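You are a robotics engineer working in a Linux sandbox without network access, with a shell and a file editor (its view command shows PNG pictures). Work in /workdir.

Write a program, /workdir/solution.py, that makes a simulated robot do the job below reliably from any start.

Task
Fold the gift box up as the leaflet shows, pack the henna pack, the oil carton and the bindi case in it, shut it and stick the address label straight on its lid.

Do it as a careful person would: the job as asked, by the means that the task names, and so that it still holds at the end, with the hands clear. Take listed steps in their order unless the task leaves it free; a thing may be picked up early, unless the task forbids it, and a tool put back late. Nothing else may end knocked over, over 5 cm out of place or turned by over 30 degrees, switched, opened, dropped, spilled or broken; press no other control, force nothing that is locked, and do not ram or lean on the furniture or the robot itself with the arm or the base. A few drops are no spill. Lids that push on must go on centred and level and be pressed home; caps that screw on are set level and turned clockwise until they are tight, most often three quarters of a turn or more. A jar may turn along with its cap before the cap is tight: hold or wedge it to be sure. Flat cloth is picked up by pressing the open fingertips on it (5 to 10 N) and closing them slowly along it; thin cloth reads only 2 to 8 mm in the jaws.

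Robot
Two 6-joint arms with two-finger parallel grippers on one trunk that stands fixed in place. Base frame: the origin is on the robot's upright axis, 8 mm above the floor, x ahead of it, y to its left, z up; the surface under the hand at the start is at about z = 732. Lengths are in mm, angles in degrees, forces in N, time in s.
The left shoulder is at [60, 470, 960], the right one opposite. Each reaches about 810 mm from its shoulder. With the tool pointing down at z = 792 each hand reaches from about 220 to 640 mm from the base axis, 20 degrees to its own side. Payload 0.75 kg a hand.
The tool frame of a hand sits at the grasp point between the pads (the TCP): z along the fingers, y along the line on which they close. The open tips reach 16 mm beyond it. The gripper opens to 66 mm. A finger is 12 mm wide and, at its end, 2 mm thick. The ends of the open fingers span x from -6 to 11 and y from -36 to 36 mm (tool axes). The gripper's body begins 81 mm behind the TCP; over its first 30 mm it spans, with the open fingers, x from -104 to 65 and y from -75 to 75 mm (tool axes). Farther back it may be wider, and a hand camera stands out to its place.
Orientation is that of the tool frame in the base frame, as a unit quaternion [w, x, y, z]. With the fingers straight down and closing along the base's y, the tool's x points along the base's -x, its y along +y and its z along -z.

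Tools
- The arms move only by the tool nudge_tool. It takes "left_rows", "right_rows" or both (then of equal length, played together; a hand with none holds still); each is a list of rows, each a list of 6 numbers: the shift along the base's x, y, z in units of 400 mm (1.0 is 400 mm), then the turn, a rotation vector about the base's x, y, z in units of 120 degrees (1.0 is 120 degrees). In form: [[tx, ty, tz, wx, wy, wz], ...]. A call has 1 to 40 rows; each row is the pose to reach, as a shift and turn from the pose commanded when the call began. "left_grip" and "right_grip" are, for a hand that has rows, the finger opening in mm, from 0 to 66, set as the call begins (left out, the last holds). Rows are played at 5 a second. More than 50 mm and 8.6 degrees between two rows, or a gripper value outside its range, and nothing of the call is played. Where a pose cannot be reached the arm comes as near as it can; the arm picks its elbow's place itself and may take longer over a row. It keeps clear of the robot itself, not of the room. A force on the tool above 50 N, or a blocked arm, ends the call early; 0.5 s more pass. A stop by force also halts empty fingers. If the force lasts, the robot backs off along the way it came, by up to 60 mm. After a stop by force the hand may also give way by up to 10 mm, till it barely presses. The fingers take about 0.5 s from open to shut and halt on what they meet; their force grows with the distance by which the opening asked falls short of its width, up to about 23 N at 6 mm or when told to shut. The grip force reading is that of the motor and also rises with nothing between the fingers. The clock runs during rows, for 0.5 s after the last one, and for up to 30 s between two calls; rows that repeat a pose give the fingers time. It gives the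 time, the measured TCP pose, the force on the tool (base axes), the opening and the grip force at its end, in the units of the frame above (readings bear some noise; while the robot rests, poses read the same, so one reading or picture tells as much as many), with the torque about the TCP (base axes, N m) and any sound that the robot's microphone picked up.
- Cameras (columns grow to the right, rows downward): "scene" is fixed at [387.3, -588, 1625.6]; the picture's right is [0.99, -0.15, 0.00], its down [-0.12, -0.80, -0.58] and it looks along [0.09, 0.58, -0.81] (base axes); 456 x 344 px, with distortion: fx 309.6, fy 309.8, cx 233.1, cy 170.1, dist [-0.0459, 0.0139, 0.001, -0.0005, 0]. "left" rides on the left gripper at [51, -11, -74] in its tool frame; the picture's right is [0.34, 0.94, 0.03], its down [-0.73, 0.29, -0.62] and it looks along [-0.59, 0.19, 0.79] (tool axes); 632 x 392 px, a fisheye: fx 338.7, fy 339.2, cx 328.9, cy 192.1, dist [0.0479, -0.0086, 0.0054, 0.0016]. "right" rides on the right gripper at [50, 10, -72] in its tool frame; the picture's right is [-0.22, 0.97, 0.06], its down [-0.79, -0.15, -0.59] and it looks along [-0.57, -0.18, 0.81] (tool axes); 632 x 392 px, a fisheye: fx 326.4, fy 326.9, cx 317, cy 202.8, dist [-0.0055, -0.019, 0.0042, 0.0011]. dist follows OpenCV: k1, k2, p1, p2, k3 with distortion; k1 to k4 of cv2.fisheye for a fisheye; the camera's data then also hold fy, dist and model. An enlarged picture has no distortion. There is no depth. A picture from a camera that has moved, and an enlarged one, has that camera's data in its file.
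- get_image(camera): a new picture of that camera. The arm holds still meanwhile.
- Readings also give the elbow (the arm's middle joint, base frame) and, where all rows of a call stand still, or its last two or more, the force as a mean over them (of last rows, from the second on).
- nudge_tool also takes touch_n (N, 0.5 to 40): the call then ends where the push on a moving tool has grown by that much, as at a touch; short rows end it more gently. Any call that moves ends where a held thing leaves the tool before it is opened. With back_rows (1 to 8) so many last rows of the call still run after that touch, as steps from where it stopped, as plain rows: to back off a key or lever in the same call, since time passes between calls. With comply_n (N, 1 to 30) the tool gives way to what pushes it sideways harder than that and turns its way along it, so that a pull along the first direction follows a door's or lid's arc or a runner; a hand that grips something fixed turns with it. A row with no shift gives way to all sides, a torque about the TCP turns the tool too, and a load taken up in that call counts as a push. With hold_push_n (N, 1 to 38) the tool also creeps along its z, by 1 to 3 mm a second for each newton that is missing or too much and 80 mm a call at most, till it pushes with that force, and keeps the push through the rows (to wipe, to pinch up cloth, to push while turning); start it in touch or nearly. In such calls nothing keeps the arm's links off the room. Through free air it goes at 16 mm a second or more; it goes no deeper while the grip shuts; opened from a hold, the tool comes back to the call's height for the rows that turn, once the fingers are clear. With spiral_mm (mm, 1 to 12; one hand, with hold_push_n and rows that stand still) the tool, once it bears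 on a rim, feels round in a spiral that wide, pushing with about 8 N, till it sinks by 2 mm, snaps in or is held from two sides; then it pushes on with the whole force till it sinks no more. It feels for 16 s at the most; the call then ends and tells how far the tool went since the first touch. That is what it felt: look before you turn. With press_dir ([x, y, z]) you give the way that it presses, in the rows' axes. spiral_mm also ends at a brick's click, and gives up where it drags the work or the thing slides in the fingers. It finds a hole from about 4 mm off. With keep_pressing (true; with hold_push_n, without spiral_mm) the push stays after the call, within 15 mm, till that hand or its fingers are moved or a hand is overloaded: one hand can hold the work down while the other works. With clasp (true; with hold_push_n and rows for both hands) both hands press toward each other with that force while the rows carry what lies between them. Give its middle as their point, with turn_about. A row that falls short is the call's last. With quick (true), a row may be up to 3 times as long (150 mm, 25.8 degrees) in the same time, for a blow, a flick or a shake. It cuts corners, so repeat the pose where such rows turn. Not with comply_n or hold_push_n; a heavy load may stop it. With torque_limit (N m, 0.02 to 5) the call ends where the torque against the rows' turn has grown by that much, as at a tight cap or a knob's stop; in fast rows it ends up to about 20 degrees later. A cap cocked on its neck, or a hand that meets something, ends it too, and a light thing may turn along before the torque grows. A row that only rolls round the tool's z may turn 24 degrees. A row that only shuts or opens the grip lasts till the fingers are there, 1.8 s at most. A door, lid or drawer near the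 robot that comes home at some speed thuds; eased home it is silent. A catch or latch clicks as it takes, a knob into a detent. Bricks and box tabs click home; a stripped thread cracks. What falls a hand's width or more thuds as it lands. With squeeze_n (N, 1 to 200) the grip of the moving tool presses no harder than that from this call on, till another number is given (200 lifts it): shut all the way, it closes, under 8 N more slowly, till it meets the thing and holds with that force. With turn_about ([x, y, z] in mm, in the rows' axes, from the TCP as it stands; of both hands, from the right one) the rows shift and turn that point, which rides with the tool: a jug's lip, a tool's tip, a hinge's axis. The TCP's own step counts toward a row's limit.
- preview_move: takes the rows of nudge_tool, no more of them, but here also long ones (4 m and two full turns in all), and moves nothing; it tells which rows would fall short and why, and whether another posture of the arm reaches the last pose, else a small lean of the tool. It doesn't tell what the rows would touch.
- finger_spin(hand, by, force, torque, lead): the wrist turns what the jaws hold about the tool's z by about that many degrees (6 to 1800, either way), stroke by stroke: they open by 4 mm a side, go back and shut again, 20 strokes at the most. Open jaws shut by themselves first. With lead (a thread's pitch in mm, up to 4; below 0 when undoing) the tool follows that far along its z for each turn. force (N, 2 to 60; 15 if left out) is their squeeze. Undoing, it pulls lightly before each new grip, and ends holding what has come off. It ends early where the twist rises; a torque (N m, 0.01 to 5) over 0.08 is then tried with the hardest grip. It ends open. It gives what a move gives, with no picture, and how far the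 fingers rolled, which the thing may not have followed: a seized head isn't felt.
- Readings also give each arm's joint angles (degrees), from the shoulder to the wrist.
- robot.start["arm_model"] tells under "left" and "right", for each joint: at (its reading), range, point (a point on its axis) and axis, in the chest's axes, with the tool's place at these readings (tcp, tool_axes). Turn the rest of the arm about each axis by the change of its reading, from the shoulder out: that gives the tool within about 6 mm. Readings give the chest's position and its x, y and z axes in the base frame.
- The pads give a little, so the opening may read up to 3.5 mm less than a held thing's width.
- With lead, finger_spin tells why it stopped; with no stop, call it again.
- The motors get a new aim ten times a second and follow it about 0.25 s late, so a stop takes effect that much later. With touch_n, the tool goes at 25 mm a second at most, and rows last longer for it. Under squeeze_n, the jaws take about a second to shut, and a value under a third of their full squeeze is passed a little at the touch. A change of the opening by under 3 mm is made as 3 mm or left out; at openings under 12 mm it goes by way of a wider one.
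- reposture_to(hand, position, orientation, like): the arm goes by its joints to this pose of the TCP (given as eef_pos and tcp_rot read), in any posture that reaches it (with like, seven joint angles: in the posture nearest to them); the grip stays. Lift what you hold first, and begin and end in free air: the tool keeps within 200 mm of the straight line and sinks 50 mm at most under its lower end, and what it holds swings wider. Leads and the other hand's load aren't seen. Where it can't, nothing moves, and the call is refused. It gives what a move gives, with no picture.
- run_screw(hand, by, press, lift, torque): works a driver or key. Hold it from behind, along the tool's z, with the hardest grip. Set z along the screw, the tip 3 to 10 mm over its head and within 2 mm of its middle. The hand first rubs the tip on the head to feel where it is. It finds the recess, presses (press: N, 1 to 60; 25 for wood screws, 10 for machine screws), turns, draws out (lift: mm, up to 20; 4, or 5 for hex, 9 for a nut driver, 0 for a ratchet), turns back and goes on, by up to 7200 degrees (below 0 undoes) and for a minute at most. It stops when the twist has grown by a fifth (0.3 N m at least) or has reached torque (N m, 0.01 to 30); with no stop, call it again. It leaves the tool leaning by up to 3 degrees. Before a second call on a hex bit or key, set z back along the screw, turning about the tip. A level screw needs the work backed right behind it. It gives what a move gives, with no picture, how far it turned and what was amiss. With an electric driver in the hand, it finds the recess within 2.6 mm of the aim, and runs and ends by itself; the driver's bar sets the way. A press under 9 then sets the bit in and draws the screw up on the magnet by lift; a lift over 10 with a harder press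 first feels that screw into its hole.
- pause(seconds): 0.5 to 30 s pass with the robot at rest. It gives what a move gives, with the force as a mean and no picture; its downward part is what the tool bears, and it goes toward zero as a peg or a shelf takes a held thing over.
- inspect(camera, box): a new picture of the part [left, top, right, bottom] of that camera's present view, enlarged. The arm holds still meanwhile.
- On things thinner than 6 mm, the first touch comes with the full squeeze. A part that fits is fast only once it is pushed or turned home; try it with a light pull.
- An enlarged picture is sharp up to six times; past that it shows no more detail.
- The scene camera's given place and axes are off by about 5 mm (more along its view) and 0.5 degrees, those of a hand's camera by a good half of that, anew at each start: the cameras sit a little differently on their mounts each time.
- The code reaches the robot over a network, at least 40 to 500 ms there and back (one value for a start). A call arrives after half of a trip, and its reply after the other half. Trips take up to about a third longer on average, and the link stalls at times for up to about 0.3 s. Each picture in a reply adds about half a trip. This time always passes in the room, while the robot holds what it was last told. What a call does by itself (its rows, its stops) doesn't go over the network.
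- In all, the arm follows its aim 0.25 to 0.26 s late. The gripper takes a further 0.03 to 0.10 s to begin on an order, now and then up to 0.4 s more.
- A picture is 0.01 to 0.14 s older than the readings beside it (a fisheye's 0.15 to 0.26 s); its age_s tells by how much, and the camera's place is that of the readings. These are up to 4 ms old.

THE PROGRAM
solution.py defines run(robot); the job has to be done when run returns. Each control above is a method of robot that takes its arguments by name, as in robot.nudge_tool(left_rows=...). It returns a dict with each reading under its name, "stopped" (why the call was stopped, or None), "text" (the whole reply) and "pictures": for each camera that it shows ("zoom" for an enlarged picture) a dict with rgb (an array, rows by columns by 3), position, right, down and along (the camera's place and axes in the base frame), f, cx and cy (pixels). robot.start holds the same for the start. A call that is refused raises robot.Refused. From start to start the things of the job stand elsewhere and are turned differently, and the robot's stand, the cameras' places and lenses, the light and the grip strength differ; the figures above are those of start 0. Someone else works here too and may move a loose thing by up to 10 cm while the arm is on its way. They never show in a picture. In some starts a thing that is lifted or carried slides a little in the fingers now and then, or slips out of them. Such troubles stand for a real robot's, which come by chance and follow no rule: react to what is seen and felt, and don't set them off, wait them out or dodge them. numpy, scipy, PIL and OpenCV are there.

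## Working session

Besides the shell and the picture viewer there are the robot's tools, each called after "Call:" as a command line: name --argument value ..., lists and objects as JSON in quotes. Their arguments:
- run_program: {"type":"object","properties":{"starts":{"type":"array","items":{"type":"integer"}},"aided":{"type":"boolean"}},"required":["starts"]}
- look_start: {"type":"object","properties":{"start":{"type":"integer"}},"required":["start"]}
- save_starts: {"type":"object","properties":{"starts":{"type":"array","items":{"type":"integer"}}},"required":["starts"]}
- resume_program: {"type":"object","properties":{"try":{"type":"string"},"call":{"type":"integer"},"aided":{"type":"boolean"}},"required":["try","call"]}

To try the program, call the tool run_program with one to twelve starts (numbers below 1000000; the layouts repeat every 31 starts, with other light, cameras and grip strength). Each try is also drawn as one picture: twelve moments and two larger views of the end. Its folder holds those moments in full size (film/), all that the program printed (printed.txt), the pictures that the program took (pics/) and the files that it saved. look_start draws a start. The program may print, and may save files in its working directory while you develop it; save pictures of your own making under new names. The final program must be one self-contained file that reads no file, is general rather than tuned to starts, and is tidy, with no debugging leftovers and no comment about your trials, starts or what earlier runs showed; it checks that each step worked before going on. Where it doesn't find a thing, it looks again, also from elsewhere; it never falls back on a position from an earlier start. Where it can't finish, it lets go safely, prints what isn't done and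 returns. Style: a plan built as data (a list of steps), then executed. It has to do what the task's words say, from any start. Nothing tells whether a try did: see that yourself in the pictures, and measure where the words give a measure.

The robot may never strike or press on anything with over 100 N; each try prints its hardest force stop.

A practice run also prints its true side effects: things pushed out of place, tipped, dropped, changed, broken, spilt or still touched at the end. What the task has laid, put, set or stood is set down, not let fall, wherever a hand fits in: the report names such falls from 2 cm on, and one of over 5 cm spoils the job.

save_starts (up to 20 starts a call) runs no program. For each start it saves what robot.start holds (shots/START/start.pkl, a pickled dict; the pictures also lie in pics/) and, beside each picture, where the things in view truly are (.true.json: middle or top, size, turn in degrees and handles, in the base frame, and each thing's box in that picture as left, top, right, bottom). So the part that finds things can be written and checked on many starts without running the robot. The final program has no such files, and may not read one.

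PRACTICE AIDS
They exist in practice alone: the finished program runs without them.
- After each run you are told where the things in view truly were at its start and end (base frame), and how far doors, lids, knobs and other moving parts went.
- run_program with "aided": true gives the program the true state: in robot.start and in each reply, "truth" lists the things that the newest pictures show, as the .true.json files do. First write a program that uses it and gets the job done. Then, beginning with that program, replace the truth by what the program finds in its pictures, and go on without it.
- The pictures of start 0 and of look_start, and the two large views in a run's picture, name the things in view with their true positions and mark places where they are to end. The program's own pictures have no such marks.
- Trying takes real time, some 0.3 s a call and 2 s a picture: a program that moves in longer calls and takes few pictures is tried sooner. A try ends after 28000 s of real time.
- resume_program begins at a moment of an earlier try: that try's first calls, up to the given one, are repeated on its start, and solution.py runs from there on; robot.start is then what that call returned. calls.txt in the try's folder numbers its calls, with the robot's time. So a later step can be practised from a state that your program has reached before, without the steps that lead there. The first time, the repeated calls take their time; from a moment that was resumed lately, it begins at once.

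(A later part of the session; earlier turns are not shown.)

```bash
cd /workdir && cat src/45_needs.py src/50_job.py src/54_place.py
```

```text
# ---------------------------------------------------------------- what each stage asks of the box's place

# In the box's frame: the outlines that must clear the gift board and the taller label feeder, the points that must lie
# on the table, and the farthest place of a wrist (of the nearer hand, if none is named). Then the box's x and y ranges.
Needs = collections.namedtuple("Needs", "low high footing hand wrist xs ys")
FLOOR = both_halves([(-46, 82), (46, 82)])
AROUND_WALLS = both_halves([(-100, 150), (60, 150)])
AROUND_BLANK = [(-115, -200), (-80, -272), (20, -272), (40, -232), (125, -215), (135, -150), (250, -130),
                (250, 130), (135, 150), (125, 215), (30, 260), (-45, 260), (-115, 200)]
FOR_FOLDING = Needs(OUTLINE, AROUND_BLANK, [(-104, 20), (-104, -20), (-30, -205)], None, (115, 66, 195), (369, 380), (-100, 100))
FOR_LEFT_WALL = Needs([(-46, -82), (46, -82), (46, 195), (0, 215), (-45, 215)], AROUND_WALLS,
                      FLOOR + [(-30, 205)], "right", (-55, 85, 280), (360, 390), (-100, 100))
FOR_PACKING = Needs(FLOOR, AROUND_WALLS, FLOOR, "left", (-57, -25, 300), (362, 385), (-60, 40))
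FOR_SHUTTING = Needs(FLOOR, AROUND_WALLS, FLOOR, None, (0, 90, 280), (366, 385), (-70, 45))


# ---------------------------------------------------------------- moves in the box's frame

MIRROR = {"left": np.eye(3), "right": np.diag([1.0, -1, 1])}
NO_PUSH = (0, 0, 0)
GRASP_HEIGHT = 5.0
GENTLE_GRIP = 9.0
LID_MIDDLE, LID_HEIGHT = 2.0, 52.5


def attitude(back=0.0, out=0.0, roll=0.0):
    """A left hand that leans toward the box's front and to its own side.

    At roll 0 it closes along y, at roll -90 along x with its camera on the outer side.
    """
    return matrix_of([-out, -back, 0]) @ rz(roll) @ DOWN


def at(point, rotation, finger=(0, 0, 0), push=NO_PUSH):
    """The waypoint that puts a spot on the fingertips at a point, pushing there."""
    return vec(*point) - rotation @ vec(*finger), rotation, vec(*push)


def nearer_hand(pose):
    return "left" if pose[0][1] > 0 else "right"


def each(hands):
    return (hands,) if hands in HANDS else hands


def sweep(first, last, step=10.0):
    return np.linspace(first, last, int(np.ceil(abs(last - first) / step)) + 1)


class Hinge:
    """A crease through a point; its panel points one way when flat and another when folded square."""

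    def __init__(self, point, flat, square=(0, 0, 1)):
        self.point, self.flat, self.square = vec(*point), vec(*flat), vec(*square)

    def along(self, angle):
        return self.flat * cos(angle) + self.square * sin(angle)

    def onward(self, angle):
        return self.along(angle + 90)

    def behind(self, angle, radius, depth=CARD / 2):
        return self.point + radius * self.along(angle) - depth * self.onward(angle)


class Job:
    """The robot at work. Waypoints are written for the left hand and mirrored for the right one."""

    def __init__(self, rig):
        self.rig, self.arms = rig, rig.arms
        self.box = self.first_place = None
        self.angles = dict.fromkeys(PANELS, 0.0)
        self.things = {}
        self.clicked = set()

    @property
    def near(self):
        return nearer_hand(self.box)

    def placed(self, hand, waypoint, frame=None):
        m, frame, (position, rotation, push) = MIRROR[hand], frame or self.box, waypoint
        return *compose(frame, (m @ position, m @ rotation @ m)), frame[1] @ m @ push

    def move(self, hands, path, speed=100.0, grip=None, dwell=0, frame=None, **options):
        """Follow waypoints. A hand that holds the box down braces it against the other hand's push."""
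        paths = {hand: [self.placed(hand, waypoint, frame) for waypoint in path] for hand in each(hands)}
        grips = None if grip is None else dict.fromkeys(paths, grip)
        for hand, arm in self.arms.items():
            if hand not in paths and arm.push[2] < -20:
                paths[hand] = [(*arm.goal, vec(*-0.7 * push[:2], arm.push[2])) for _, _, push in paths[OTHER[hand]]]
        return self.rig.move(paths, speed, grips, dwell, **options)

    def unplaced(self, hand, pose, frame=None):
        m, (position, rotation) = MIRROR[hand], compose(invert(frame or self.box), pose)
        return m @ position, m @ rotation @ m

    def where(self, hand, finger=(0, 0, 0)):
        return apply(self.unplaced(hand, self.arms[hand].tip), finger)

    def wait(self, seconds):
        self.rig.robot.pause(seconds=seconds)

    def rise(self, hand, height):
        position, rotation = self.unplaced(hand, self.arms[hand].goal)
        if position[2] < height:
            self.move(hand, [at(position, rotation), at((*position[:2], height), rotation)], 120)

    def stand_by(self, hand, roll=-90):
        self.rise(hand, 75)
        self.move(hand, [at((-15, 175, 125), attitude(10, 20, roll))], 150)
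        self.arms[hand].trim()

    def is_free(self, hand, tip):
        return self.arms[hand].reaches(tip, 4) and clearance(tip, BODY) > 13

    def can_follow(self, hand, path, frame=None):
        return all(self.is_free(hand, self.placed(hand, waypoint, frame)[:2]) for waypoint in path)

    def obstacles(self):
        """Points on the robot's body and on the box."""
        poses = panel_poses(self.angles).values()
        return np.vstack([BODY] + [apply(compose(self.box, pose), points[::2]) for pose, (points, _) in zip(poses, Edges.RIMS)])

    def travel(self, hand, target, height, grip=None):
        """Go by the joints from above where the hand is to above a pose, over whatever is in the way."""
        arm, top, obstacles, path = self.arms[hand], self.box[0][2] + height, self.obstacles(), []
        ends = [arm.joints_for((vec(*position[:2], max(position[2], top)), rotation)) for position, rotation in (arm.goal, target[:2])]
        for q in np.linspace(*ends, int(np.abs(ends[1] - ends[0]).max() / 12) + 2):
            position, rotation = arm.tip_at(q)
            position[2] = max(position[2], top)
            while clearance((position, rotation), obstacles) < 10:
                position[2] += 10
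            path.append((position, rotation))
        self.rig.move({hand: path}, 160, None if grip is None else {hand: grip})

    def rest(self, hands):
        for hand in each(hands):
            self.travel(hand, rest_pose(hand), 110)

    def draw_back(self):
        """Let go, and take each hand out of the work along its fingers."""
        for hand, arm in self.arms.items():
            position, rotation = arm.tip
            for distance, grips in ((3, None), (4, {hand: min(66, arm.width + 20)}), (45, None)):
                pose = position - distance * rotation[:, 2], rotation
                if arm.reaches(pose):
                    self.rig.move({hand: [pose]}, 60, grips, 1, squeeze_n=200)

    # ------------------------------------------------------------ making room

    def room(self, pose, low, high):
        """How far two sets of points in the box's frame keep from the gift board and from the label feeder."""
        board, feeder = self.things[BOARD], compose(self.things[LABEL].pose, (vec(32, 0, 0), np.eye(3)))
        return min((np.abs(apply(compose(invert(other), pose), points)) - half)[:, :2].max(1).min()
                   for other, half, points in ((board.pose, board.size / 2 + BOARD_RIM, low), (feeder, vec(71, 60, 0), high)))

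    def better_place(self, needs):
        """A clearly better place for the box than its present one, or None."""
        low, high = (np.vstack([edge_points(outline, 10)[0] * share for share in (0.6, 1)]) for outline in (needs.low, needs.high))
        footing = [(x, y, 0) for x, y in needs.footing]

        def cost(pose):
            (x, y, _), yaw, hand = pose[0], yaw_of(pose), needs.hand or nearer_hand(pose)
            stretch = np.linalg.norm(apply(pose, MIRROR[hand] @ needs.wrist) - shoulder(hand))
            overhang = OUTLINE[:, 0].min() - apply(compose(invert(self.first_place), pose), footing)[:, 0].min()
            faults = ((needs.xs[0] - x, 1.5), (x - needs.xs[1], 0.4), (needs.ys[0] - y, 1.5), (y - needs.ys[1], 1.5), (abs(y), 0.05),
                      (abs(yaw), 0.5), (abs(yaw + 2) - 6, 3), (stretch - 565, 1.5), (overhang - 2, 2), (14 - self.room(pose, low, high), 3))
            return sum(weight * max(0, fault) for fault, weight in faults)

        best = min(((vec(x, y, self.box[0][2]), rz(yaw)) for x in range(339, 406, 6) for y in range(-100, 101, 5) for yaw in (-12, -8, -4, 0, 4)),
                   key=lambda pose: cost(pose) + 0.1 * abs(pose[0][0] - 375))
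        log('  place', best[0], round(yaw_of(best)), 'cost %.0f now %.0f' % (cost(best), cost(self.box)))  # DEV
        return best if cost(best) + 16 < cost(self.box) else None

    def make_room(self, needs):
        self.survey({})
        place = self.better_place(needs)
        if place:
            (self.drag_box if self.clicked else self.slide_blank)(place)
            self.survey({})

    def drag_box(self, place):
        """Draw the box to a place by a finished side wall."""
        hand = nearer_hand(blend(self.box, place, 0.5)) if "left" in self.clicked else "right"
        waypoint = self.take_wall(hand, 28)
        self.move(hand, [waypoint], 50, dwell=1, frame=place)
        self.box = place
        self.free_wall(hand)

    def slide_blank(self, place):
        """Clasp the flat blank by the outer edges of its back ears, and slide it to a place by the roomiest way."""
        start, rim = self.box, edge_points(OUTLINE, 8)[0]
        corners = [blend(start, place, 0.5)] + [(vec(a[0][0], b[0][1], a[0][2]), turned[1])
                                                for a, b in ((start, place), (place, start)) for turned in (start, place)]
        ways = [[blend(a, b, t) for a, b in ((start, corner), (corner, place)) for t in (0.25, 0.5, 0.75, 1)] for corner in corners]
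        way = max(ways, key=lambda way: min(8, *(self.room(pose, rim, rim) for pose in way)))

        def spot(out, z, inward=0, down=0):
            return at((68, 131.4 + out, z), attitude(lean, 12), corner, (0, -inward, -down))

        corner = (10, 16, 0)
        for lean in (8, 16, 24, 32):
            if all(self.can_follow(hand, [spot(5, 0), spot(5, 105)], pose) for hand in HANDS for pose in [start] + way):
                break
        self.move(HANDS, [spot(5, 105), spot(5, 9)], 150, grip=32)
        self.move(HANDS, [spot(5, 1), spot(4, 1, 0, 6)], 25)
        self.move(HANDS, [spot(0, 0, 4, 7)] + [spot(0, 0, 9, down) for down in (6, 5, 4, 3)], 25, dwell=2)
        self.move(HANDS, [spot(0, 0, 9, down) for down in (2, 1)] + [spot(0, z, 9) for z in (0, 1, 3, 6)], 25)
        if sum(self.where(hand, corner)[1] for hand in HANDS) < 250:
            raise Failed("the flat box slipped from the fingers")
        self.rig.move({hand: [self.placed(hand, spot(0, 6, 9), pose) for pose in way] for hand in HANDS}, 50, dwell=1)
        self.box = place
        self.move(HANDS, [spot(0, 4), spot(8, 5), spot(8, 72)], 80)
```

```bash
cd /workdir && cat src/56_fold.py
```

```text
    # ------------------------------------------------------------ folding

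    def pin(self, hand, x, y, spread, lean, force=30.0):
        """Hold the box down with the spread fingertips."""
        r, edge = attitude(0, lean, -90), (10, 0, 0)
        self.rise(hand, 40)
        self.move(hand, [at((x, y, z), r, edge) for z in (90, CARD + 9)], 150, grip=spread)
        self.move(hand, [at((x, y, CARD), r, edge, down * UP) for down in (0, -force)], 30)

    def pry(self, hand, hinge, radius, inward, r, finger, angle, preloads, effort):
        """Start a flat panel's fold by the friction of one fingertip on its cut edge."""
        edge, inward = hinge.behind(0, radius), vec(*inward)
        outside = edge - 4 * inward
        self.move(hand, [at(outside + 90 * UP, r, finger), at(outside + 8 * UP, r, finger)], 150, grip=66)
        self.move(hand, [at(outside, r, finger), at(outside, r, finger, -6 * UP)], 25)
        edge[2] = self.where(hand, finger)[2]
        for _ in range(4):
            self.move(hand, [at(edge, r, finger, share * preloads[0] * inward - down * UP)
                             for share, down in ((0, 6), (0.5, 7), (1, 6), (1, 5), (1, 4), (1, 3))], 15)
            given = (self.where(hand, finger) - edge) @ inward
            log('  set', self.where(hand, finger) - edge)  # DEV
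            if given < 0.5:
                break
            edge = edge + (given + 0.5) * inward
        hinge.point += edge - hinge.behind(0, radius)
        axis, path = np.cross(hinge.flat, hinge.square), [at(edge, r, finger, preloads[0] * inward - down * UP) for down in (2, 1)]
        for share in np.linspace(0, 1, int(angle / 2.5)):
            a = angle * (0.3 * share + 0.7 * share ** 2)
            preload = np.interp(a, (0.42 * angle, angle), preloads) * matrix_of(a * axis) @ inward
            path.append(at(hinge.behind(a, radius), r, finger, preload + effort * np.tanh(a / 15) * hinge.onward(a)))
        self.move(hand, path, 80, dwell=6)
        log('  miss', self.where(hand, finger) - hinge.behind(angle, radius))  # DEV

    def raise_front(self):
        hand = self.near
        self.pin(OTHER[hand], 29, 10, 40, 45)
        hinge, r, finger = Hinge((-51.6, 29, CARD / 2), (-1, 0, 0)), attitude(9, 16, -90), (10, -33, 0)
        self.pry(hand, hinge, 52.1, (1, 0, 0), r, finger, 66, (17, 12), 4.5)
        self.move(hand, [at(hinge.behind(50, 54), r, finger), at(hinge.behind(45, 66), r, finger)], 60)

    def crease_front(self):
        """Bend the front wall well past upright and hold it there, so that it springs back to about square."""
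        hand, hinge, finger = self.near, Hinge((-51.6, 32, CARD / 2), (-1, 0, 0)), (8, -33, 0)
        self.pin(OTHER[hand], 45, 70, 66, 45)
        lean = np.clip((self.box[0][0] - 342) / 2, 4, 14)
        r = attitude(lean, 5, -90)
        self.move(hand, [at((-105, 32, 90), attitude(4, 5, -90), finger), at(hinge.behind(30, 70), r, finger)], 150, grip=66)
        path = [at(hinge.behind(a, 44), attitude(max(0, lean - a / 8), min(22, 5 + a / 4), -90), finger, min(4.5, a / 15) * hinge.onward(a))
                for a in sweep(15, 140)]
        self.move(hand, [at(hinge.behind(10, 62), r, finger)] + path, 60)
        self.wait(10)
        r = attitude(0, 22, -90)
        self.move(hand, [at(hinge.behind(a, 46), r, finger, max(0, a - 100) / 10 * hinge.onward(a)) for a in sweep(125, 60)]
                  + [at((-80, 45, 80), r, finger)], 80)

    def raise_back(self):
        """Raise the back wall by the flap's side edge: pry it off the table, then wrap the pad round that edge."""
        hand, hinge, inward = self.near, Hinge((51.6, 72, CARD / 2), (1, 0, 0)), vec(0, -1, 0)
        tip, pad, radius = (10, 33, 0), (2, 33, -13), 163

        def wrapped(angle, wrap_angle, slant):
            along, onward = hinge.along(min(angle, 90)), hinge.onward(min(angle, 90))
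            y = -inward * cos(wrap_angle) - onward * sin(wrap_angle)
            z = -along * cos(slant) - (onward * cos(wrap_angle) - inward * sin(wrap_angle)) * sin(slant)
            return np.column_stack([np.cross(y, z), y, z])

        def spot(a):
            wrap_angle, slant, preload = (np.interp(a, (7, 30, 60, 75, 90, 118), values) for values in
                                          ((14, 25, 42, 58, 75, 80), (113, 90, 58, 46, 36, 34), (5, 4, 3, 2, 2, 1.5)))
            return at(hinge.behind(a, radius), wrapped(a, wrap_angle, slant), pad, preload * inward + 1.3 * hinge.onward(a))

        self.pin(OTHER[hand], 14, 10, 60, 45, force=34)
        r = wrapped(0, 8, 120)
        self.pry(hand, hinge, radius, inward, r, tip, 38, (7, 6), 1.3)
        self.move(hand, [at(hinge.behind(30, radius) - 8 * inward, r, tip), at(spot(7)[0] - 8 * inward, spot(7)[1])])
        self.pin(OTHER[hand], -9, 70, 26, 52, force=34)
        self.move(hand, [spot(7)], 25)
        self.move(hand, [spot(a) for a in sweep(15, 118, 8)], 80)
        self.wait(8)
        hinge, r = Hinge((51.6, 58, CARD / 2), (1, 0, 0)), attitude(0, 32, -90)
        self.move(hand, [at(hinge.behind(a, 156), r, (10, 33, 0)) for a in sweep(110, 48)]
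                  + [at(hinge.behind(48, 156) + (0, 100, 0), r, (10, 33, 0))], 120)

    def crease_back(self):
        hand, hinge, r = self.near, Hinge((51.6, 58, CARD / 2), (1, 0, 0)), attitude(0, 32, -90)
        self.pin(OTHER[hand], -8, 152, 26, 30)
        finger, first = (10, 25, 0), self.angles["back"] - 14
        self.move(hand, [at(hinge.behind(first, 156) + (0, y, 0), r, finger) for y in (110, 0)], 150, grip=50)
        self.move(hand, [at(hinge.behind(a, 156), r, finger, 1.3 * hinge.onward(a)) for a in sweep(first, 147)], 90)
        self.wait(10)
        self.move(hand, [at(hinge.behind(a, 156), r, finger) for a in sweep(135, 72)] + [at((75, 130, 200), r)], 120)

    def fold_ears(self, hand):
        """Turn in the two ears of a side, and crease them together with the open fingers."""
        self.pin(OTHER[hand], 0, 110, 60, 38)
        for wall in ("back", "front"):
            if self.angles[f"{hand} {wall} ear"] < 45:
                self.turn_ear(hand, wall)
        r = attitude(0, 42, -90)
        self.move(hand, [at((0, 150, 35), r)], 120, grip=58, dwell=1)
        self.move(hand, [at((0, y, z), r, push=(0, -push, 0)) for y, z, push in ((125, 20, 0), (92, 18, 3))], 50)
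        self.move(hand, [at((0, 50, 15), r, push=(0, -5, 0))], 40, grip=66)
        self.wait(11)
        self.move(hand, [at((0, 90, 20), r), at((0, 115, 25), r), at((0, 150, 85), r)], 80)

    def turn_ear(self, hand, wall):
        upright, angle = Hinge((51.6, 85, CARD / 2), (1, 0, 0)), self.angles[wall]
        m, r = vec(1 if wall == "back" else -1, 1, 1), attitude(0, 36, -90)
        hinge = Hinge(m * upright.behind(angle, 17, 0), (0, 1, 0), m * upright.onward(angle))
        first, last = hinge.behind(-32, 40, 5), hinge.behind(85, 32, 5)
        self.move(hand, [at(first + (0, 40, 25), r), at(first + 4 * UP, r)], 150, grip=0)
        self.move(hand, [at(hinge.behind(a, 32, 5), r, push=1.7 * hinge.onward(a)) for a in sweep(0, 115, 15)], 70, dwell=5)
        self.move(hand, [at(last, r), at(last + (0, 65, 20), r)], 120)

    def land_on_ears(self):
        """Lay the flanks of the left hand's open fingers on the two left ears."""
        r, flank = attitude(0, 72, -90), (14.3, 0, -32)
        self.move("left", [at((-15, 115, 90), r, flank), at((0, 93, 65), r, flank)], 120, grip=40)
        self.move("left", [at((2, 91, 63), r, flank)], grip=62, dwell=2)
        self.move("left", [at((2, 90, 53), r, flank), at((2, 90, 51), r, flank, -18 * UP)], 25)

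    def draw_ears(self, last):
        """Draw the front and back walls upright by closing the fingers that lie on their ears."""
        r, flank = attitude(0, 72, -90), (14.3, 0, -32)
        for width in sweep(62, last, 11)[1:]:
            self.move("left", [at((2, 89, 49), r, flank, -18 * UP)], 25, grip=width, dwell=1)

    def square_walls(self):
        self.land_on_ears()
        self.draw_ears(35)
        self.wait(3)

    def raise_right_side(self):
        self.pin("left", 0, 110, 60, 38)
        self.pry_side("right")

    def roll_right_side(self):
        self.land_on_ears()
        self.stand_side("right")
        self.draw_ears(41 if self.angles["right outer"] < 80 else 50)
        self.roll_side("right")
        self.pinch_side("right")

    def raise_left_side(self):
        self.hold_wall("right")
        self.pry_side("left")
        self.free_wall("right")

    def roll_left_side(self):
        self.hold_wall("right")
        self.stand_side("left")
        self.roll_side("left")
        self.free_wall("right")
        self.stand_by("right")
        self.pinch_side("left")

    def hooked(self, side):
        """Whether a side strip's end is already bent over."""
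        return self.angles[side + " top"] + self.angles[side + " inner"] > 70

    def side_locked(self, side):
        """Whether a side wall was heard to click and is seen to stand."""
        square = {f"{side} {name}": 90 for name in ("outer", "top", "inner")}
        if side not in self.clicked:
            self.survey(square)
            return False
        self.angles.update(square, **{f"{side} {wall} ear": 90 for wall in ("front", "back")}, front=89, back=89)
        return self.stands({side + " outer": 90}, 8)

    def take_wall(self, hand, height):
        r = attitude(14, 0, -180)
        self.stand_by(hand, -160)
        self.move(hand, [at((-3, 85, 72), r)], 120, grip=26)
        self.move(hand, [at((-3, 85, height), r)], 80)
        self.rig.grip(hand, 0)
        return at((-3, 85, height), r)

    def hold_wall(self, hand):
        """Hold the box down by a finished side wall."""
        position, r, _ = self.take_wall(hand, 12)
        self.move(hand, [at(position - 4 * UP, r, push=down * UP) for down in (0, -22)], 30)

    def free_wall(self, hand):
        self.rig.move({hand: [(*self.arms[hand].tip, -5 * UP)]})
        self.rig.grip(hand, 26)
        self.rise(hand, 75)

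    def pry_side(self, hand):
        hinge, tip, pad = Hinge((-22, 88.3, CARD / 2), (0, 1, 0)), (2, -33, 0), (2, -33, -9)
        r = attitude(5, 7, -166)
        self.pry(hand, hinge, 109.2, (0, -1, 0), r, tip, 30, (8, 7), 1.2)
        clear = at(hinge.behind(28, 121), r, tip)
        r = attitude(5, 16, -166)
        self.move(hand, [clear, at(hinge.behind(18, 121), r, pad), at(hinge.behind(5.5, 117), r, pad)], 80)
        self.move(hand, [at(hinge.behind(5.5, 109), r, pad, -2 * hinge.along(5.5))], 25)
        self.move(hand, [at(hinge.behind(a, 109 - a / 16), r, pad, 1.2 * hinge.onward(a) - max(0, 4 - a / 20) * hinge.along(a))
                         for a in sweep(8, 96, 8)], 80)
        self.wait(4)
        self.move(hand, [at(hinge.behind(a, 116), r, tip) for a in sweep(85, 60)] + [at((-22, 170, 125), r, tip)], 120)

    def stand_side(self, hand):
        """Push a raised, straight side strip upright with the back of the inner finger, and open the fingers."""
        if self.hooked(hand):
            return
        r, outer = attitude(14, 12, -180), Hinge((-3, 88.3, CARD / 2), (0, 1, 0))
        self.move(hand, [at((-3, 192, 125), r), at(outer.behind(30, 122), r)], 150, grip=0)
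        self.move(hand, [at(outer.behind(a, np.interp(a, (36, 72), (104, 102)), 5), r) for a in sweep(36, 72)], 60)
        self.move(hand, [at(outer.behind(88, 98, 5), r, (0, 26, 0))], 25, grip=52, dwell=1)

    def roll_side(self, hand):
        """Roll the strip's end over the ears and get the wall between the fingers."""
        if self.hooked(hand):
            r, finger, outer = attitude(14, 35, -180), (0, -33, 0), Hinge((-3, 88.3, CARD / 2), (0, 1, 0))
            self.move(hand, [at((-3, 175, 80), r, finger), at(outer.behind(30, 62), r, finger)], 150, grip=66)
            self.move(hand, [at(outer.behind(a, 42), r, finger, 2.5 * outer.onward(a)) for a in sweep(35, 88)], 60)
        else:
            r, finger, top = attitude(14, 12, -180), (0, 26, 0), Hinge((-3, 85, 56), (0, 0, 1), (0, -1, 0))
            self.move(hand, [at(top.behind(a, 42 - a / 30, 3), r, finger, 2 * top.onward(min(a, 90))) for a in sweep(0, 120)], 60)
        for width, z, out in ((42, 32, 9), (36, 24, 6)):
            self.move(hand, [at((-3, 90.5, z), attitude(14, out, -180), (0, -width / 2, 0), -2 * UP)], 25, grip=width)

    def pinch_side(self, hand):
        """Pinch the wall at its foot and slide down it.

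        Leaning inward, the closing finger lifts the tab over the floor; leaning more, it draws the tab into its slot.
        """
        self.move(hand, [at((-3, 90.5, 11), attitude(14, 0, -180), (0, -18, 0), -2 * UP)], 25)
        for lean, width in ((-7, 30), (-9, 26), (-11, 26)):
            r = attitude(14, lean, -180)
            self.move(hand, [at((-3, 91, 11.5), r, (0, -width / 2, 0))], 25, grip=width, dwell=1)
            self.move(hand, [at((-3, 85, 11.5), r)], 25, grip=0, dwell=5, squeeze_n=14)
            if self.arms[hand].width < 10.5:
                break
        steep = [attitude(back, out, -180) for out in (-17, -14, -11) for back in (19, 25, 31)]
        steep, heard = next((r for r in steep if self.can_follow(hand, [at((-3, 85, 12), r)])), steep[-3]), ""
        for r, squeeze in ((r, 14), (steep, 14), (attitude(14, -5, -180), 6)):
            heard += self.move(hand, [at((-3, 85, self.where(hand)[2]), r, push=-28 * UP)], 25, grip=0, dwell=3, squeeze_n=squeeze)
        self.rig.move({hand: [(*self.arms[hand].tip, -2 * UP)]})
        self.rig.grip(hand, 30, squeeze_n=200)
        self.move(hand, [at((-3, 85, 66), r)], 80)
        if "click" in heard:
            self.clicked.add(hand)
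        else:
            self.click_side(hand)

    def click_side(self, hand):
        """Press the top of a rolled wall till its tab clicks home."""
        r = attitude(20, 8, -150)
        self.move(hand, [at((0, 83, 66), r)], 100, grip=0, dwell=1)
        for force in (8, 16, 26):
            heard = self.move(hand, [at((0, 83, 57), r, push=-force * UP)], 40, dwell=1)
            if "click" in heard:
                self.clicked.add(hand)
                break
        self.move(hand, [at((0, 83, 57), r), at((0, 83, 75), r)], 60)
```

```bash
cd /workdir && cat src/52_look.py src/60_pack.py
```

```text
    # ------------------------------------------------------------ looking

    def calibrate(self):
        """Learn both arms' errors and the table's height from pictures of the flat blank."""
        rig = self.rig
        blank = find_blank(rig)
        rig.move({hand: [rest_pose(hand)] for hand in HANDS}, 160)
        shots = {hand: survey_blank(rig, hand, blank) for hand in HANDS}
        if min(map(len, shots.values())) < 7:
            raise Failed("too few pictures show the flat box")
        blank, misses = solve_calibration(rig, shots, blank)
        log("calibration", [len(s) for s in shots.values()], misses.round(1), blank[0], yaw_of(blank))  # DEV
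        if np.sum(misses > 1.8) > 3:
            raise Failed("the pictures of the flat box disagree")
        for arm in self.arms.values():
            arm.learn_servo()
        self.box = self.first_place = blank

    def look_round(self, hand, target, distance):
        """Pictures of a place, each from as new a direction as the arm allows."""
        arm, obstacles, choices, rays = self.arms[hand], self.obstacles(), [], [vec(0, 0, 1)]
        bearing = atan2(*(target - shoulder(hand))[1::-1])
        for lean, tilt, roll in itertools.product(range(-30, 50, 15), range(-30, 31, 15), (-110, -70, -30, 10, 50, 90)):
            tip = viewpoint(self.rig, hand, target, rz(bearing) @ ry(lean) @ rx(tilt) @ rz(roll * SIDE[hand]) @ DOWN, distance)
            q, ray = arm.joints_for(tip), unit(target - compose(tip, self.rig.mounts[hand])[0])
            if (ray[2] < -0.72 and tip[0][2] > self.box[0][2] + 105 and abs(q[3]) < 80
                    and arm.reaches(tip, 9) and clearance(tip, obstacles) > 30):
                choices.append((tip, q, ray))
        while choices:
            merits = [min(45, *(acos(ray @ other) for other in rays)) - 0.3 * acos(-ray[2]) - 0.06 * np.abs(q - arm.q).sum()
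                      for _, q, ray in choices]
            tip, _, ray = choices.pop(int(np.argmax(merits)))
            rays.append(ray)
            self.travel(hand, tip, 105, grip=66)
            self.rig.move({hand: [tip]})
            yield self.rig.look(hand)

    def overview(self, hand, y):
        """Two pictures of the table on a hand's own side."""
        self.rest(hand)
        views = []
        for x, lean in ((250, 22), (380, 8)):
            self.rig.move({hand: [(vec(x, y * SIDE[hand], 1030), rz(-20 * SIDE[hand]) @ ry(lean) @ DOWN)]}, 160, {hand: 66}, 1)
            views.append(self.rig.look(hand))
        return views

    def likely_places(self, hand, name):
        """Where a thing was last seen, then where pictures from above suggest it."""
        if name in self.things:
            yield self.things.pop(name).pose[0]
        bottom = self.box[0][2] + {BOARD: 0, LABEL: FEEDER_HEIGHT}.get(name, USUAL_SIZES[BOARD][2])
        for y in (340, 220, 430):
            views = self.overview(hand, y)
            yield search_block(views, name, USUAL_SIZES[name], bottom, (430, (y - 40) * SIDE[hand]), 280).pose[0]

    def find(self, name):
        hand = "right" if name == LABEL else "left"
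        for place in self.likely_places(hand, name):
            views = []
            for view in itertools.islice(self.look_round(hand, place, 300 if name == BOARD else 210), 3):
                views.append(view)
                block = len(views) > 1 and match_block(views, name, self.box[0][2], place)
                if block:
                    self.things[name] = block
                    return block
        raise Failed(f"the {name} is nowhere to be seen")

    def survey(self, expected):
        """Learn the box's place and its panels' angles from both sides and from the front."""
        ranges = {name: (0, 110) if name in expected else (angle - 10, angle + 10) for name, angle in self.angles.items()
                  if name in expected or (name in ("front", "back", "lid") and self.angles["back"] > 30)}
        angles = dict(self.angles, **expected)
        for hand in sorted(HANDS, key=lambda hand: -self.where(hand)[2]):
            self.stand_by(hand)
        self.rig.move({hand: [arm.goal] for hand, arm in self.arms.items()}, grips=dict.fromkeys(HANDS, 66), dwell=1)
        views = [self.rig.look(hand) for hand in HANDS]
        for hand in (self.near, OTHER[self.near]):
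            self.move(hand, [at((-60, 45, 150), attitude(18, 5, -25))], 150, dwell=1)
            views.append(self.rig.look(hand))
            self.stand_by(hand)
            box, seen = track_box(views, self.box if len(views) == 3 else search_box(views, self.box, angles), angles, ranges)
            evidence = agreement(views, box, seen)
            log('  survey', len(views), '%.0f of %d' % (evidence.sum(), np.count_nonzero(evidence)))  # DEV
            if evidence.sum() > 0.35 * np.count_nonzero(evidence):
                self.box, self.angles = box, seen
                return
        raise Failed("the box does not look as it should")

    def stands(self, expected, slack):
        """Whether panels are seen at the angles expected."""
        self.survey(expected)
        return all(abs(self.angles[name] - angle) <= slack for name, angle in expected.items())

    # ------------------------------------------------------------ packing

    def way_in(self, slot, along, width=30):
        """Waypoints that bring a gift to its slot, tilted so that the hand clears the walls and the open lid."""
        x, y, roll, tilt, slide = slot
        r = (attitude(tilt, 0, roll) if roll == -90 else attitude(0, tilt, roll)) @ ry(along)
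        low = vec(x, y, CARD + 4 + GRASP_HEIGHT + width / 2 * abs(sin(tilt)))
        return ([at(point, attitude(15, 0, roll) @ ry(along)) for point in ((-30, 185, 100), (-25, 60, 100))]
                + [at(low - distance * r[:, 2], r) for distance in (70, 35, 0)] + [at(low + (slide, 0, 0), r)])

    def best_grasp(self, gift, slot):
        """The most upright fingertip pose that takes a gift by its long sides, and its lean along the gift."""
        arm, obstacles, found = self.arms["left"], self.obstacles(), []
        leans = [along for along in ((0, -8, 8, -16, 16) if slot[2] == -90 else (0, 8, 16))
                 if all(arm.reaches(self.placed("left", waypoint)[:2]) for waypoint in self.way_in(slot, along))]
        for turn, along, across in itertools.product((0, 180), leans, (0, -6, 6, -12, 12, -18, 18)):
            rotation = gift.pose[1] @ rz(turn) @ rx(across) @ ry(along) @ DOWN
            position = gift.pose[0] + (GRASP_HEIGHT - gift.size[2] / 2 + abs(sin(across)) * gift.size[1] / 2) * UP
            way = [(position + z * UP, rotation) for z in (0, 40, 80)]
            if all(arm.reaches(pose, 2) for pose in way):
                cramped = max(0, 10 - min(clearance(pose, obstacles) for pose in way))
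                found.append((abs(along) + 2 * abs(across) + 3 * cramped + abs(arm.joints_for(way[0])[5] + 60) / 40, way[0], along))
        if not found:
            raise Failed(f"the {gift.name} is out of reach")
        return min(found, key=lambda entry: entry[0])[1:]

    def approach(self, name, slot):
        """Bring the open fingers over a gift; if it is no longer under them, find it anew."""
        gift = self.find(name)
        for _ in range(3):
            (position, rotation), along = self.best_grasp(gift, slot)
            self.travel("left", (position, rotation), 90)
            self.rig.move({"left": [(position + 40 * UP, rotation)]}, 120, dwell=1)
            seen, (share,) = fit_block([self.rig.look("left")], gift, (3, 3, 0.01, 0.01, 0.01, 3, 0.01, 0.01, 0.01))
            log('  hover', seen.pose[0] - gift.pose[0], share)  # DEV
            if share > 0.3 and np.linalg.norm(seen.pose[0] - gift.pose[0]) < 5:
                break
            before, gift = gift, self.find(name)
            if np.linalg.norm(before.pose[0] - gift.pose[0]) < 4:
                self.travel("left", (position, rotation), 90)
                break
        return gift, (position, rotation), along

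    def holds(self, gift):
        return gift.size[1] - 7 < self.arms["left"].width < gift.size[1] + 13

    def pack(self, name, slot):
        self.rest("right")
        gift, (position, rotation), along = self.approach(name, slot)
        above = position + 80 * UP, rotation
        self.rig.move({"left": [(position + 30 * UP, rotation)]}, 100, {"left": min(66, gift.size[1] + 21)}, 1)
        self.rig.move({"left": [(position, rotation)]}, 50, dwell=1)
        self.rig.move({"left": [(position, rotation)]}, grips={"left": 0}, dwell=6, squeeze_n=GENTLE_GRIP)
        if not self.holds(gift):
            raise Failed(f"the fingers missed the {name}")
        try:
            self.rig.move({"left": [above]})
            self.put(gift, slot, along)
        except Failed:
            if self.holds(gift) and name in self.things:
                self.travel("left", above, 90)
                self.rig.move({"left": [above, (position + 2 * UP, rotation)]}, 60)
            raise

    def put(self, gift, slot, along):
        width = self.arms["left"].width + 1
        way = self.way_in(slot, along, width)
        self.travel("left", self.placed("left", way[0]), 90)
        for path, speed in ((way[1:4], 100), (way[4:], 40)):
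            self.move("left", path, speed, dwell=1)
            if not self.holds(gift):
                raise Failed(f"the {gift.name} slipped out of the fingers")
        self.rig.grip("left", np.hypot(width, gift.size[2]) + 2.5, squeeze_n=200)
        del self.things[gift.name]
        self.move("left", way[3:4], 40)
        self.move("left", way[2::-1], 140)

    def packed(self, name):
        """Whether a gift's colour shows on the box's floor."""
        size = USUAL_SIZES[name]
        floor = apply(self.box, list(itertools.product(range(-48, 49, 2), range(-80, 81, 2), (CARD + size[2],))))
        for view in itertools.islice(self.look_round("left", self.box[0], 270), 3):
            area = 4 * np.sum(sample(shade(view, name), view.project(floor)) > 0.28)
            log('  packed', name, area / size[0] / size[1])  # DEV
            if area > 0.3 * size[0] * size[1]:
                return True
        return False

    # ------------------------------------------------------------ shutting

    def lid_crease(self, point, flat, lid=None):
        pose = panel_poses(self.angles if lid is None else dict(self.angles, lid=lid))["lid"]
        return Hinge(apply(pose, vec(*point, CARD / 2)), pose[1] @ vec(*flat, 0), pose[1] @ UP), pose[1] @ ry(90)

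    def twist(self, starts, hinge, r, radius, angle, push=NO_PUSH):
        """Take a free panel, which stands at its start angle, in each hand; then bend them over in turn."""
        axis, rest = np.cross(hinge.flat, hinge.square), 0.47 * angle

        def spot(a, back=0.0, push=NO_PUSH):
            return at(hinge.behind(a, radius, 0), matrix_of(a * axis) @ r, (2, 0, back - 6), push)

        for hand, start in starts.items():
            self.move(hand, [spot(start, 50)], 140, grip=40)
            self.move(hand, [spot(start)], 80)
            self.rig.grip(hand, 0)
        for hand, start in starts.items():
            self.move(hand, [spot(a, push=push) for a in sweep(start, angle)], 60)
            self.wait(5)
            self.move(hand, [spot(a, push=push) for a in sweep(angle, rest)[1:]] + [spot(rest)], 80)
        self.move(tuple(starts), [spot(rest)], grip=20, dwell=1)
        self.move(tuple(starts), [spot(rest, 50)], 80)

    def wedge(self, hands, hinge, r, radius, first, last, corner):
        """Fold a bent panel on with one fingertip, and close the other finger on the panel beyond the crease."""
        def spot(a, width, back=0.0):
            return at(hinge.behind(a, radius), r, (corner, -width / 2, back))

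        width = radius + 7
        self.move(hands, [spot(first, width, 32)], 140, grip=width)
        self.move(hands, [spot(first, width, 8)] + [spot(a, width) for a in sweep(first, 115)], 50)
        for a in sweep(115, last, 18)[1:]:
            width = radius * sin(a) + CARD
            self.move(hands, [spot(a, width)], 50, grip=width)
        return spot(last, width)

    def bend_wings(self):
        hinge, lid = self.lid_crease((174, 77), (0, 1))
        self.move(HANDS, [at((20, 150, 180), attitude(0, 21, -90))], 150)
        self.twist({hand: self.angles[hand + " wing"] for hand in HANDS}, hinge, lid @ attitude(0, 21, -90), 28, 106)
        self.move(HANDS, [at((30, 160, 170), attitude(0, 25, -90))], 150)

    def crease_wings(self):
        hinge, lid = self.lid_crease((168, 77), (0, 1))
        self.move(HANDS, [at((30, 160, 170), attitude(0, 25, -90))], 150)
        position, r, _ = self.wedge(HANDS, hinge, lid @ attitude(0, 68, -90), 29, 56, 152, -5)
        self.wait(10)
        self.move(HANDS, [at(position + (-6, 8, 0), r)], 50, grip=50)
        self.move(HANDS, [at(position + (-10, 60, 15), r)], 80)

    def bend_flap(self):
        hand, (hinge, lid) = self.near, self.lid_crease((202.6, 63), (1, 0))
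        self.move(hand, [at((0, 160, 190), attitude(0, 45, 20))], 150)
        self.twist({hand: self.angles["flap"]}, hinge, lid @ attitude(0, 66, 90), 27, 98, -7 * UP)
        self.move(hand, [at((0, 160, 190), attitude(0, 45, 20))], 150)

    def shut_lid(self):
        """Swing the lid down with its flap pinched under it; the other hand takes over and presses it home."""
        hand, helper = self.near, OTHER[self.near]
        hinge, lid = self.lid_crease((202.6, 35), (1, 0))
        self.move(hand, [at((20, 130, 215), attitude(0, 25, -90))], 150)
        held = self.wedge(hand, hinge, lid @ attitude(-15, 14, -90), 27, 55, 145, 2)
        path = []
        for a in sweep(self.angles["lid"], 71):
            swing = compose(panel_poses(dict(self.angles, lid=a))["lid"], invert(panel_poses(self.angles)["lid"]))
            path.append((*compose(swing, held[:2]), swing[1] @ (2 * hinge.square - 6 * hinge.flat)))
        self.move(hand, path, 60)
        r = attitude(-7, 40, -90)

        def on_lid(a, above=0.0, force=0.0):
            return at(apply(panel_poses(dict(self.angles, lid=a))["lid"], vec(180, 35, -above)), r, (10, 0, 0), -force * UP)

        self.move(helper, [at(on_lid(71, 40)[0] + (0, 60, 0), r), on_lid(71, 12)], 140, grip=0)
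        self.move(helper, [on_lid(71, 0, 2)], 40)
        position, rotation, _ = path[-1]
        self.move(hand, [at(position, rotation, (0, 0, 8)), at(position, rotation, (0, 0, 27))], 50, grip=28)
        self.move(hand, [at((-60, 150, 140), attitude(5, 5, -90))], 150)
        self.move(helper, [on_lid(a, 0, 3) for a in sweep(76, 90, 5)], 40)
        for force in (8, 14, 22):
            self.move(helper, [on_lid(90, 0, force)], 40, dwell=1)
            log('  lid press', self.where(helper) - on_lid(90)[0])  # DEV
            if (self.where(helper) - on_lid(90)[0])[2] < -1:
                break
        self.move(helper, [on_lid(90), on_lid(90, 60)], 60)

    def is_shut(self):
        self.angles["flap"] = 90
        return self.stands({"lid": 91}, 5)
```

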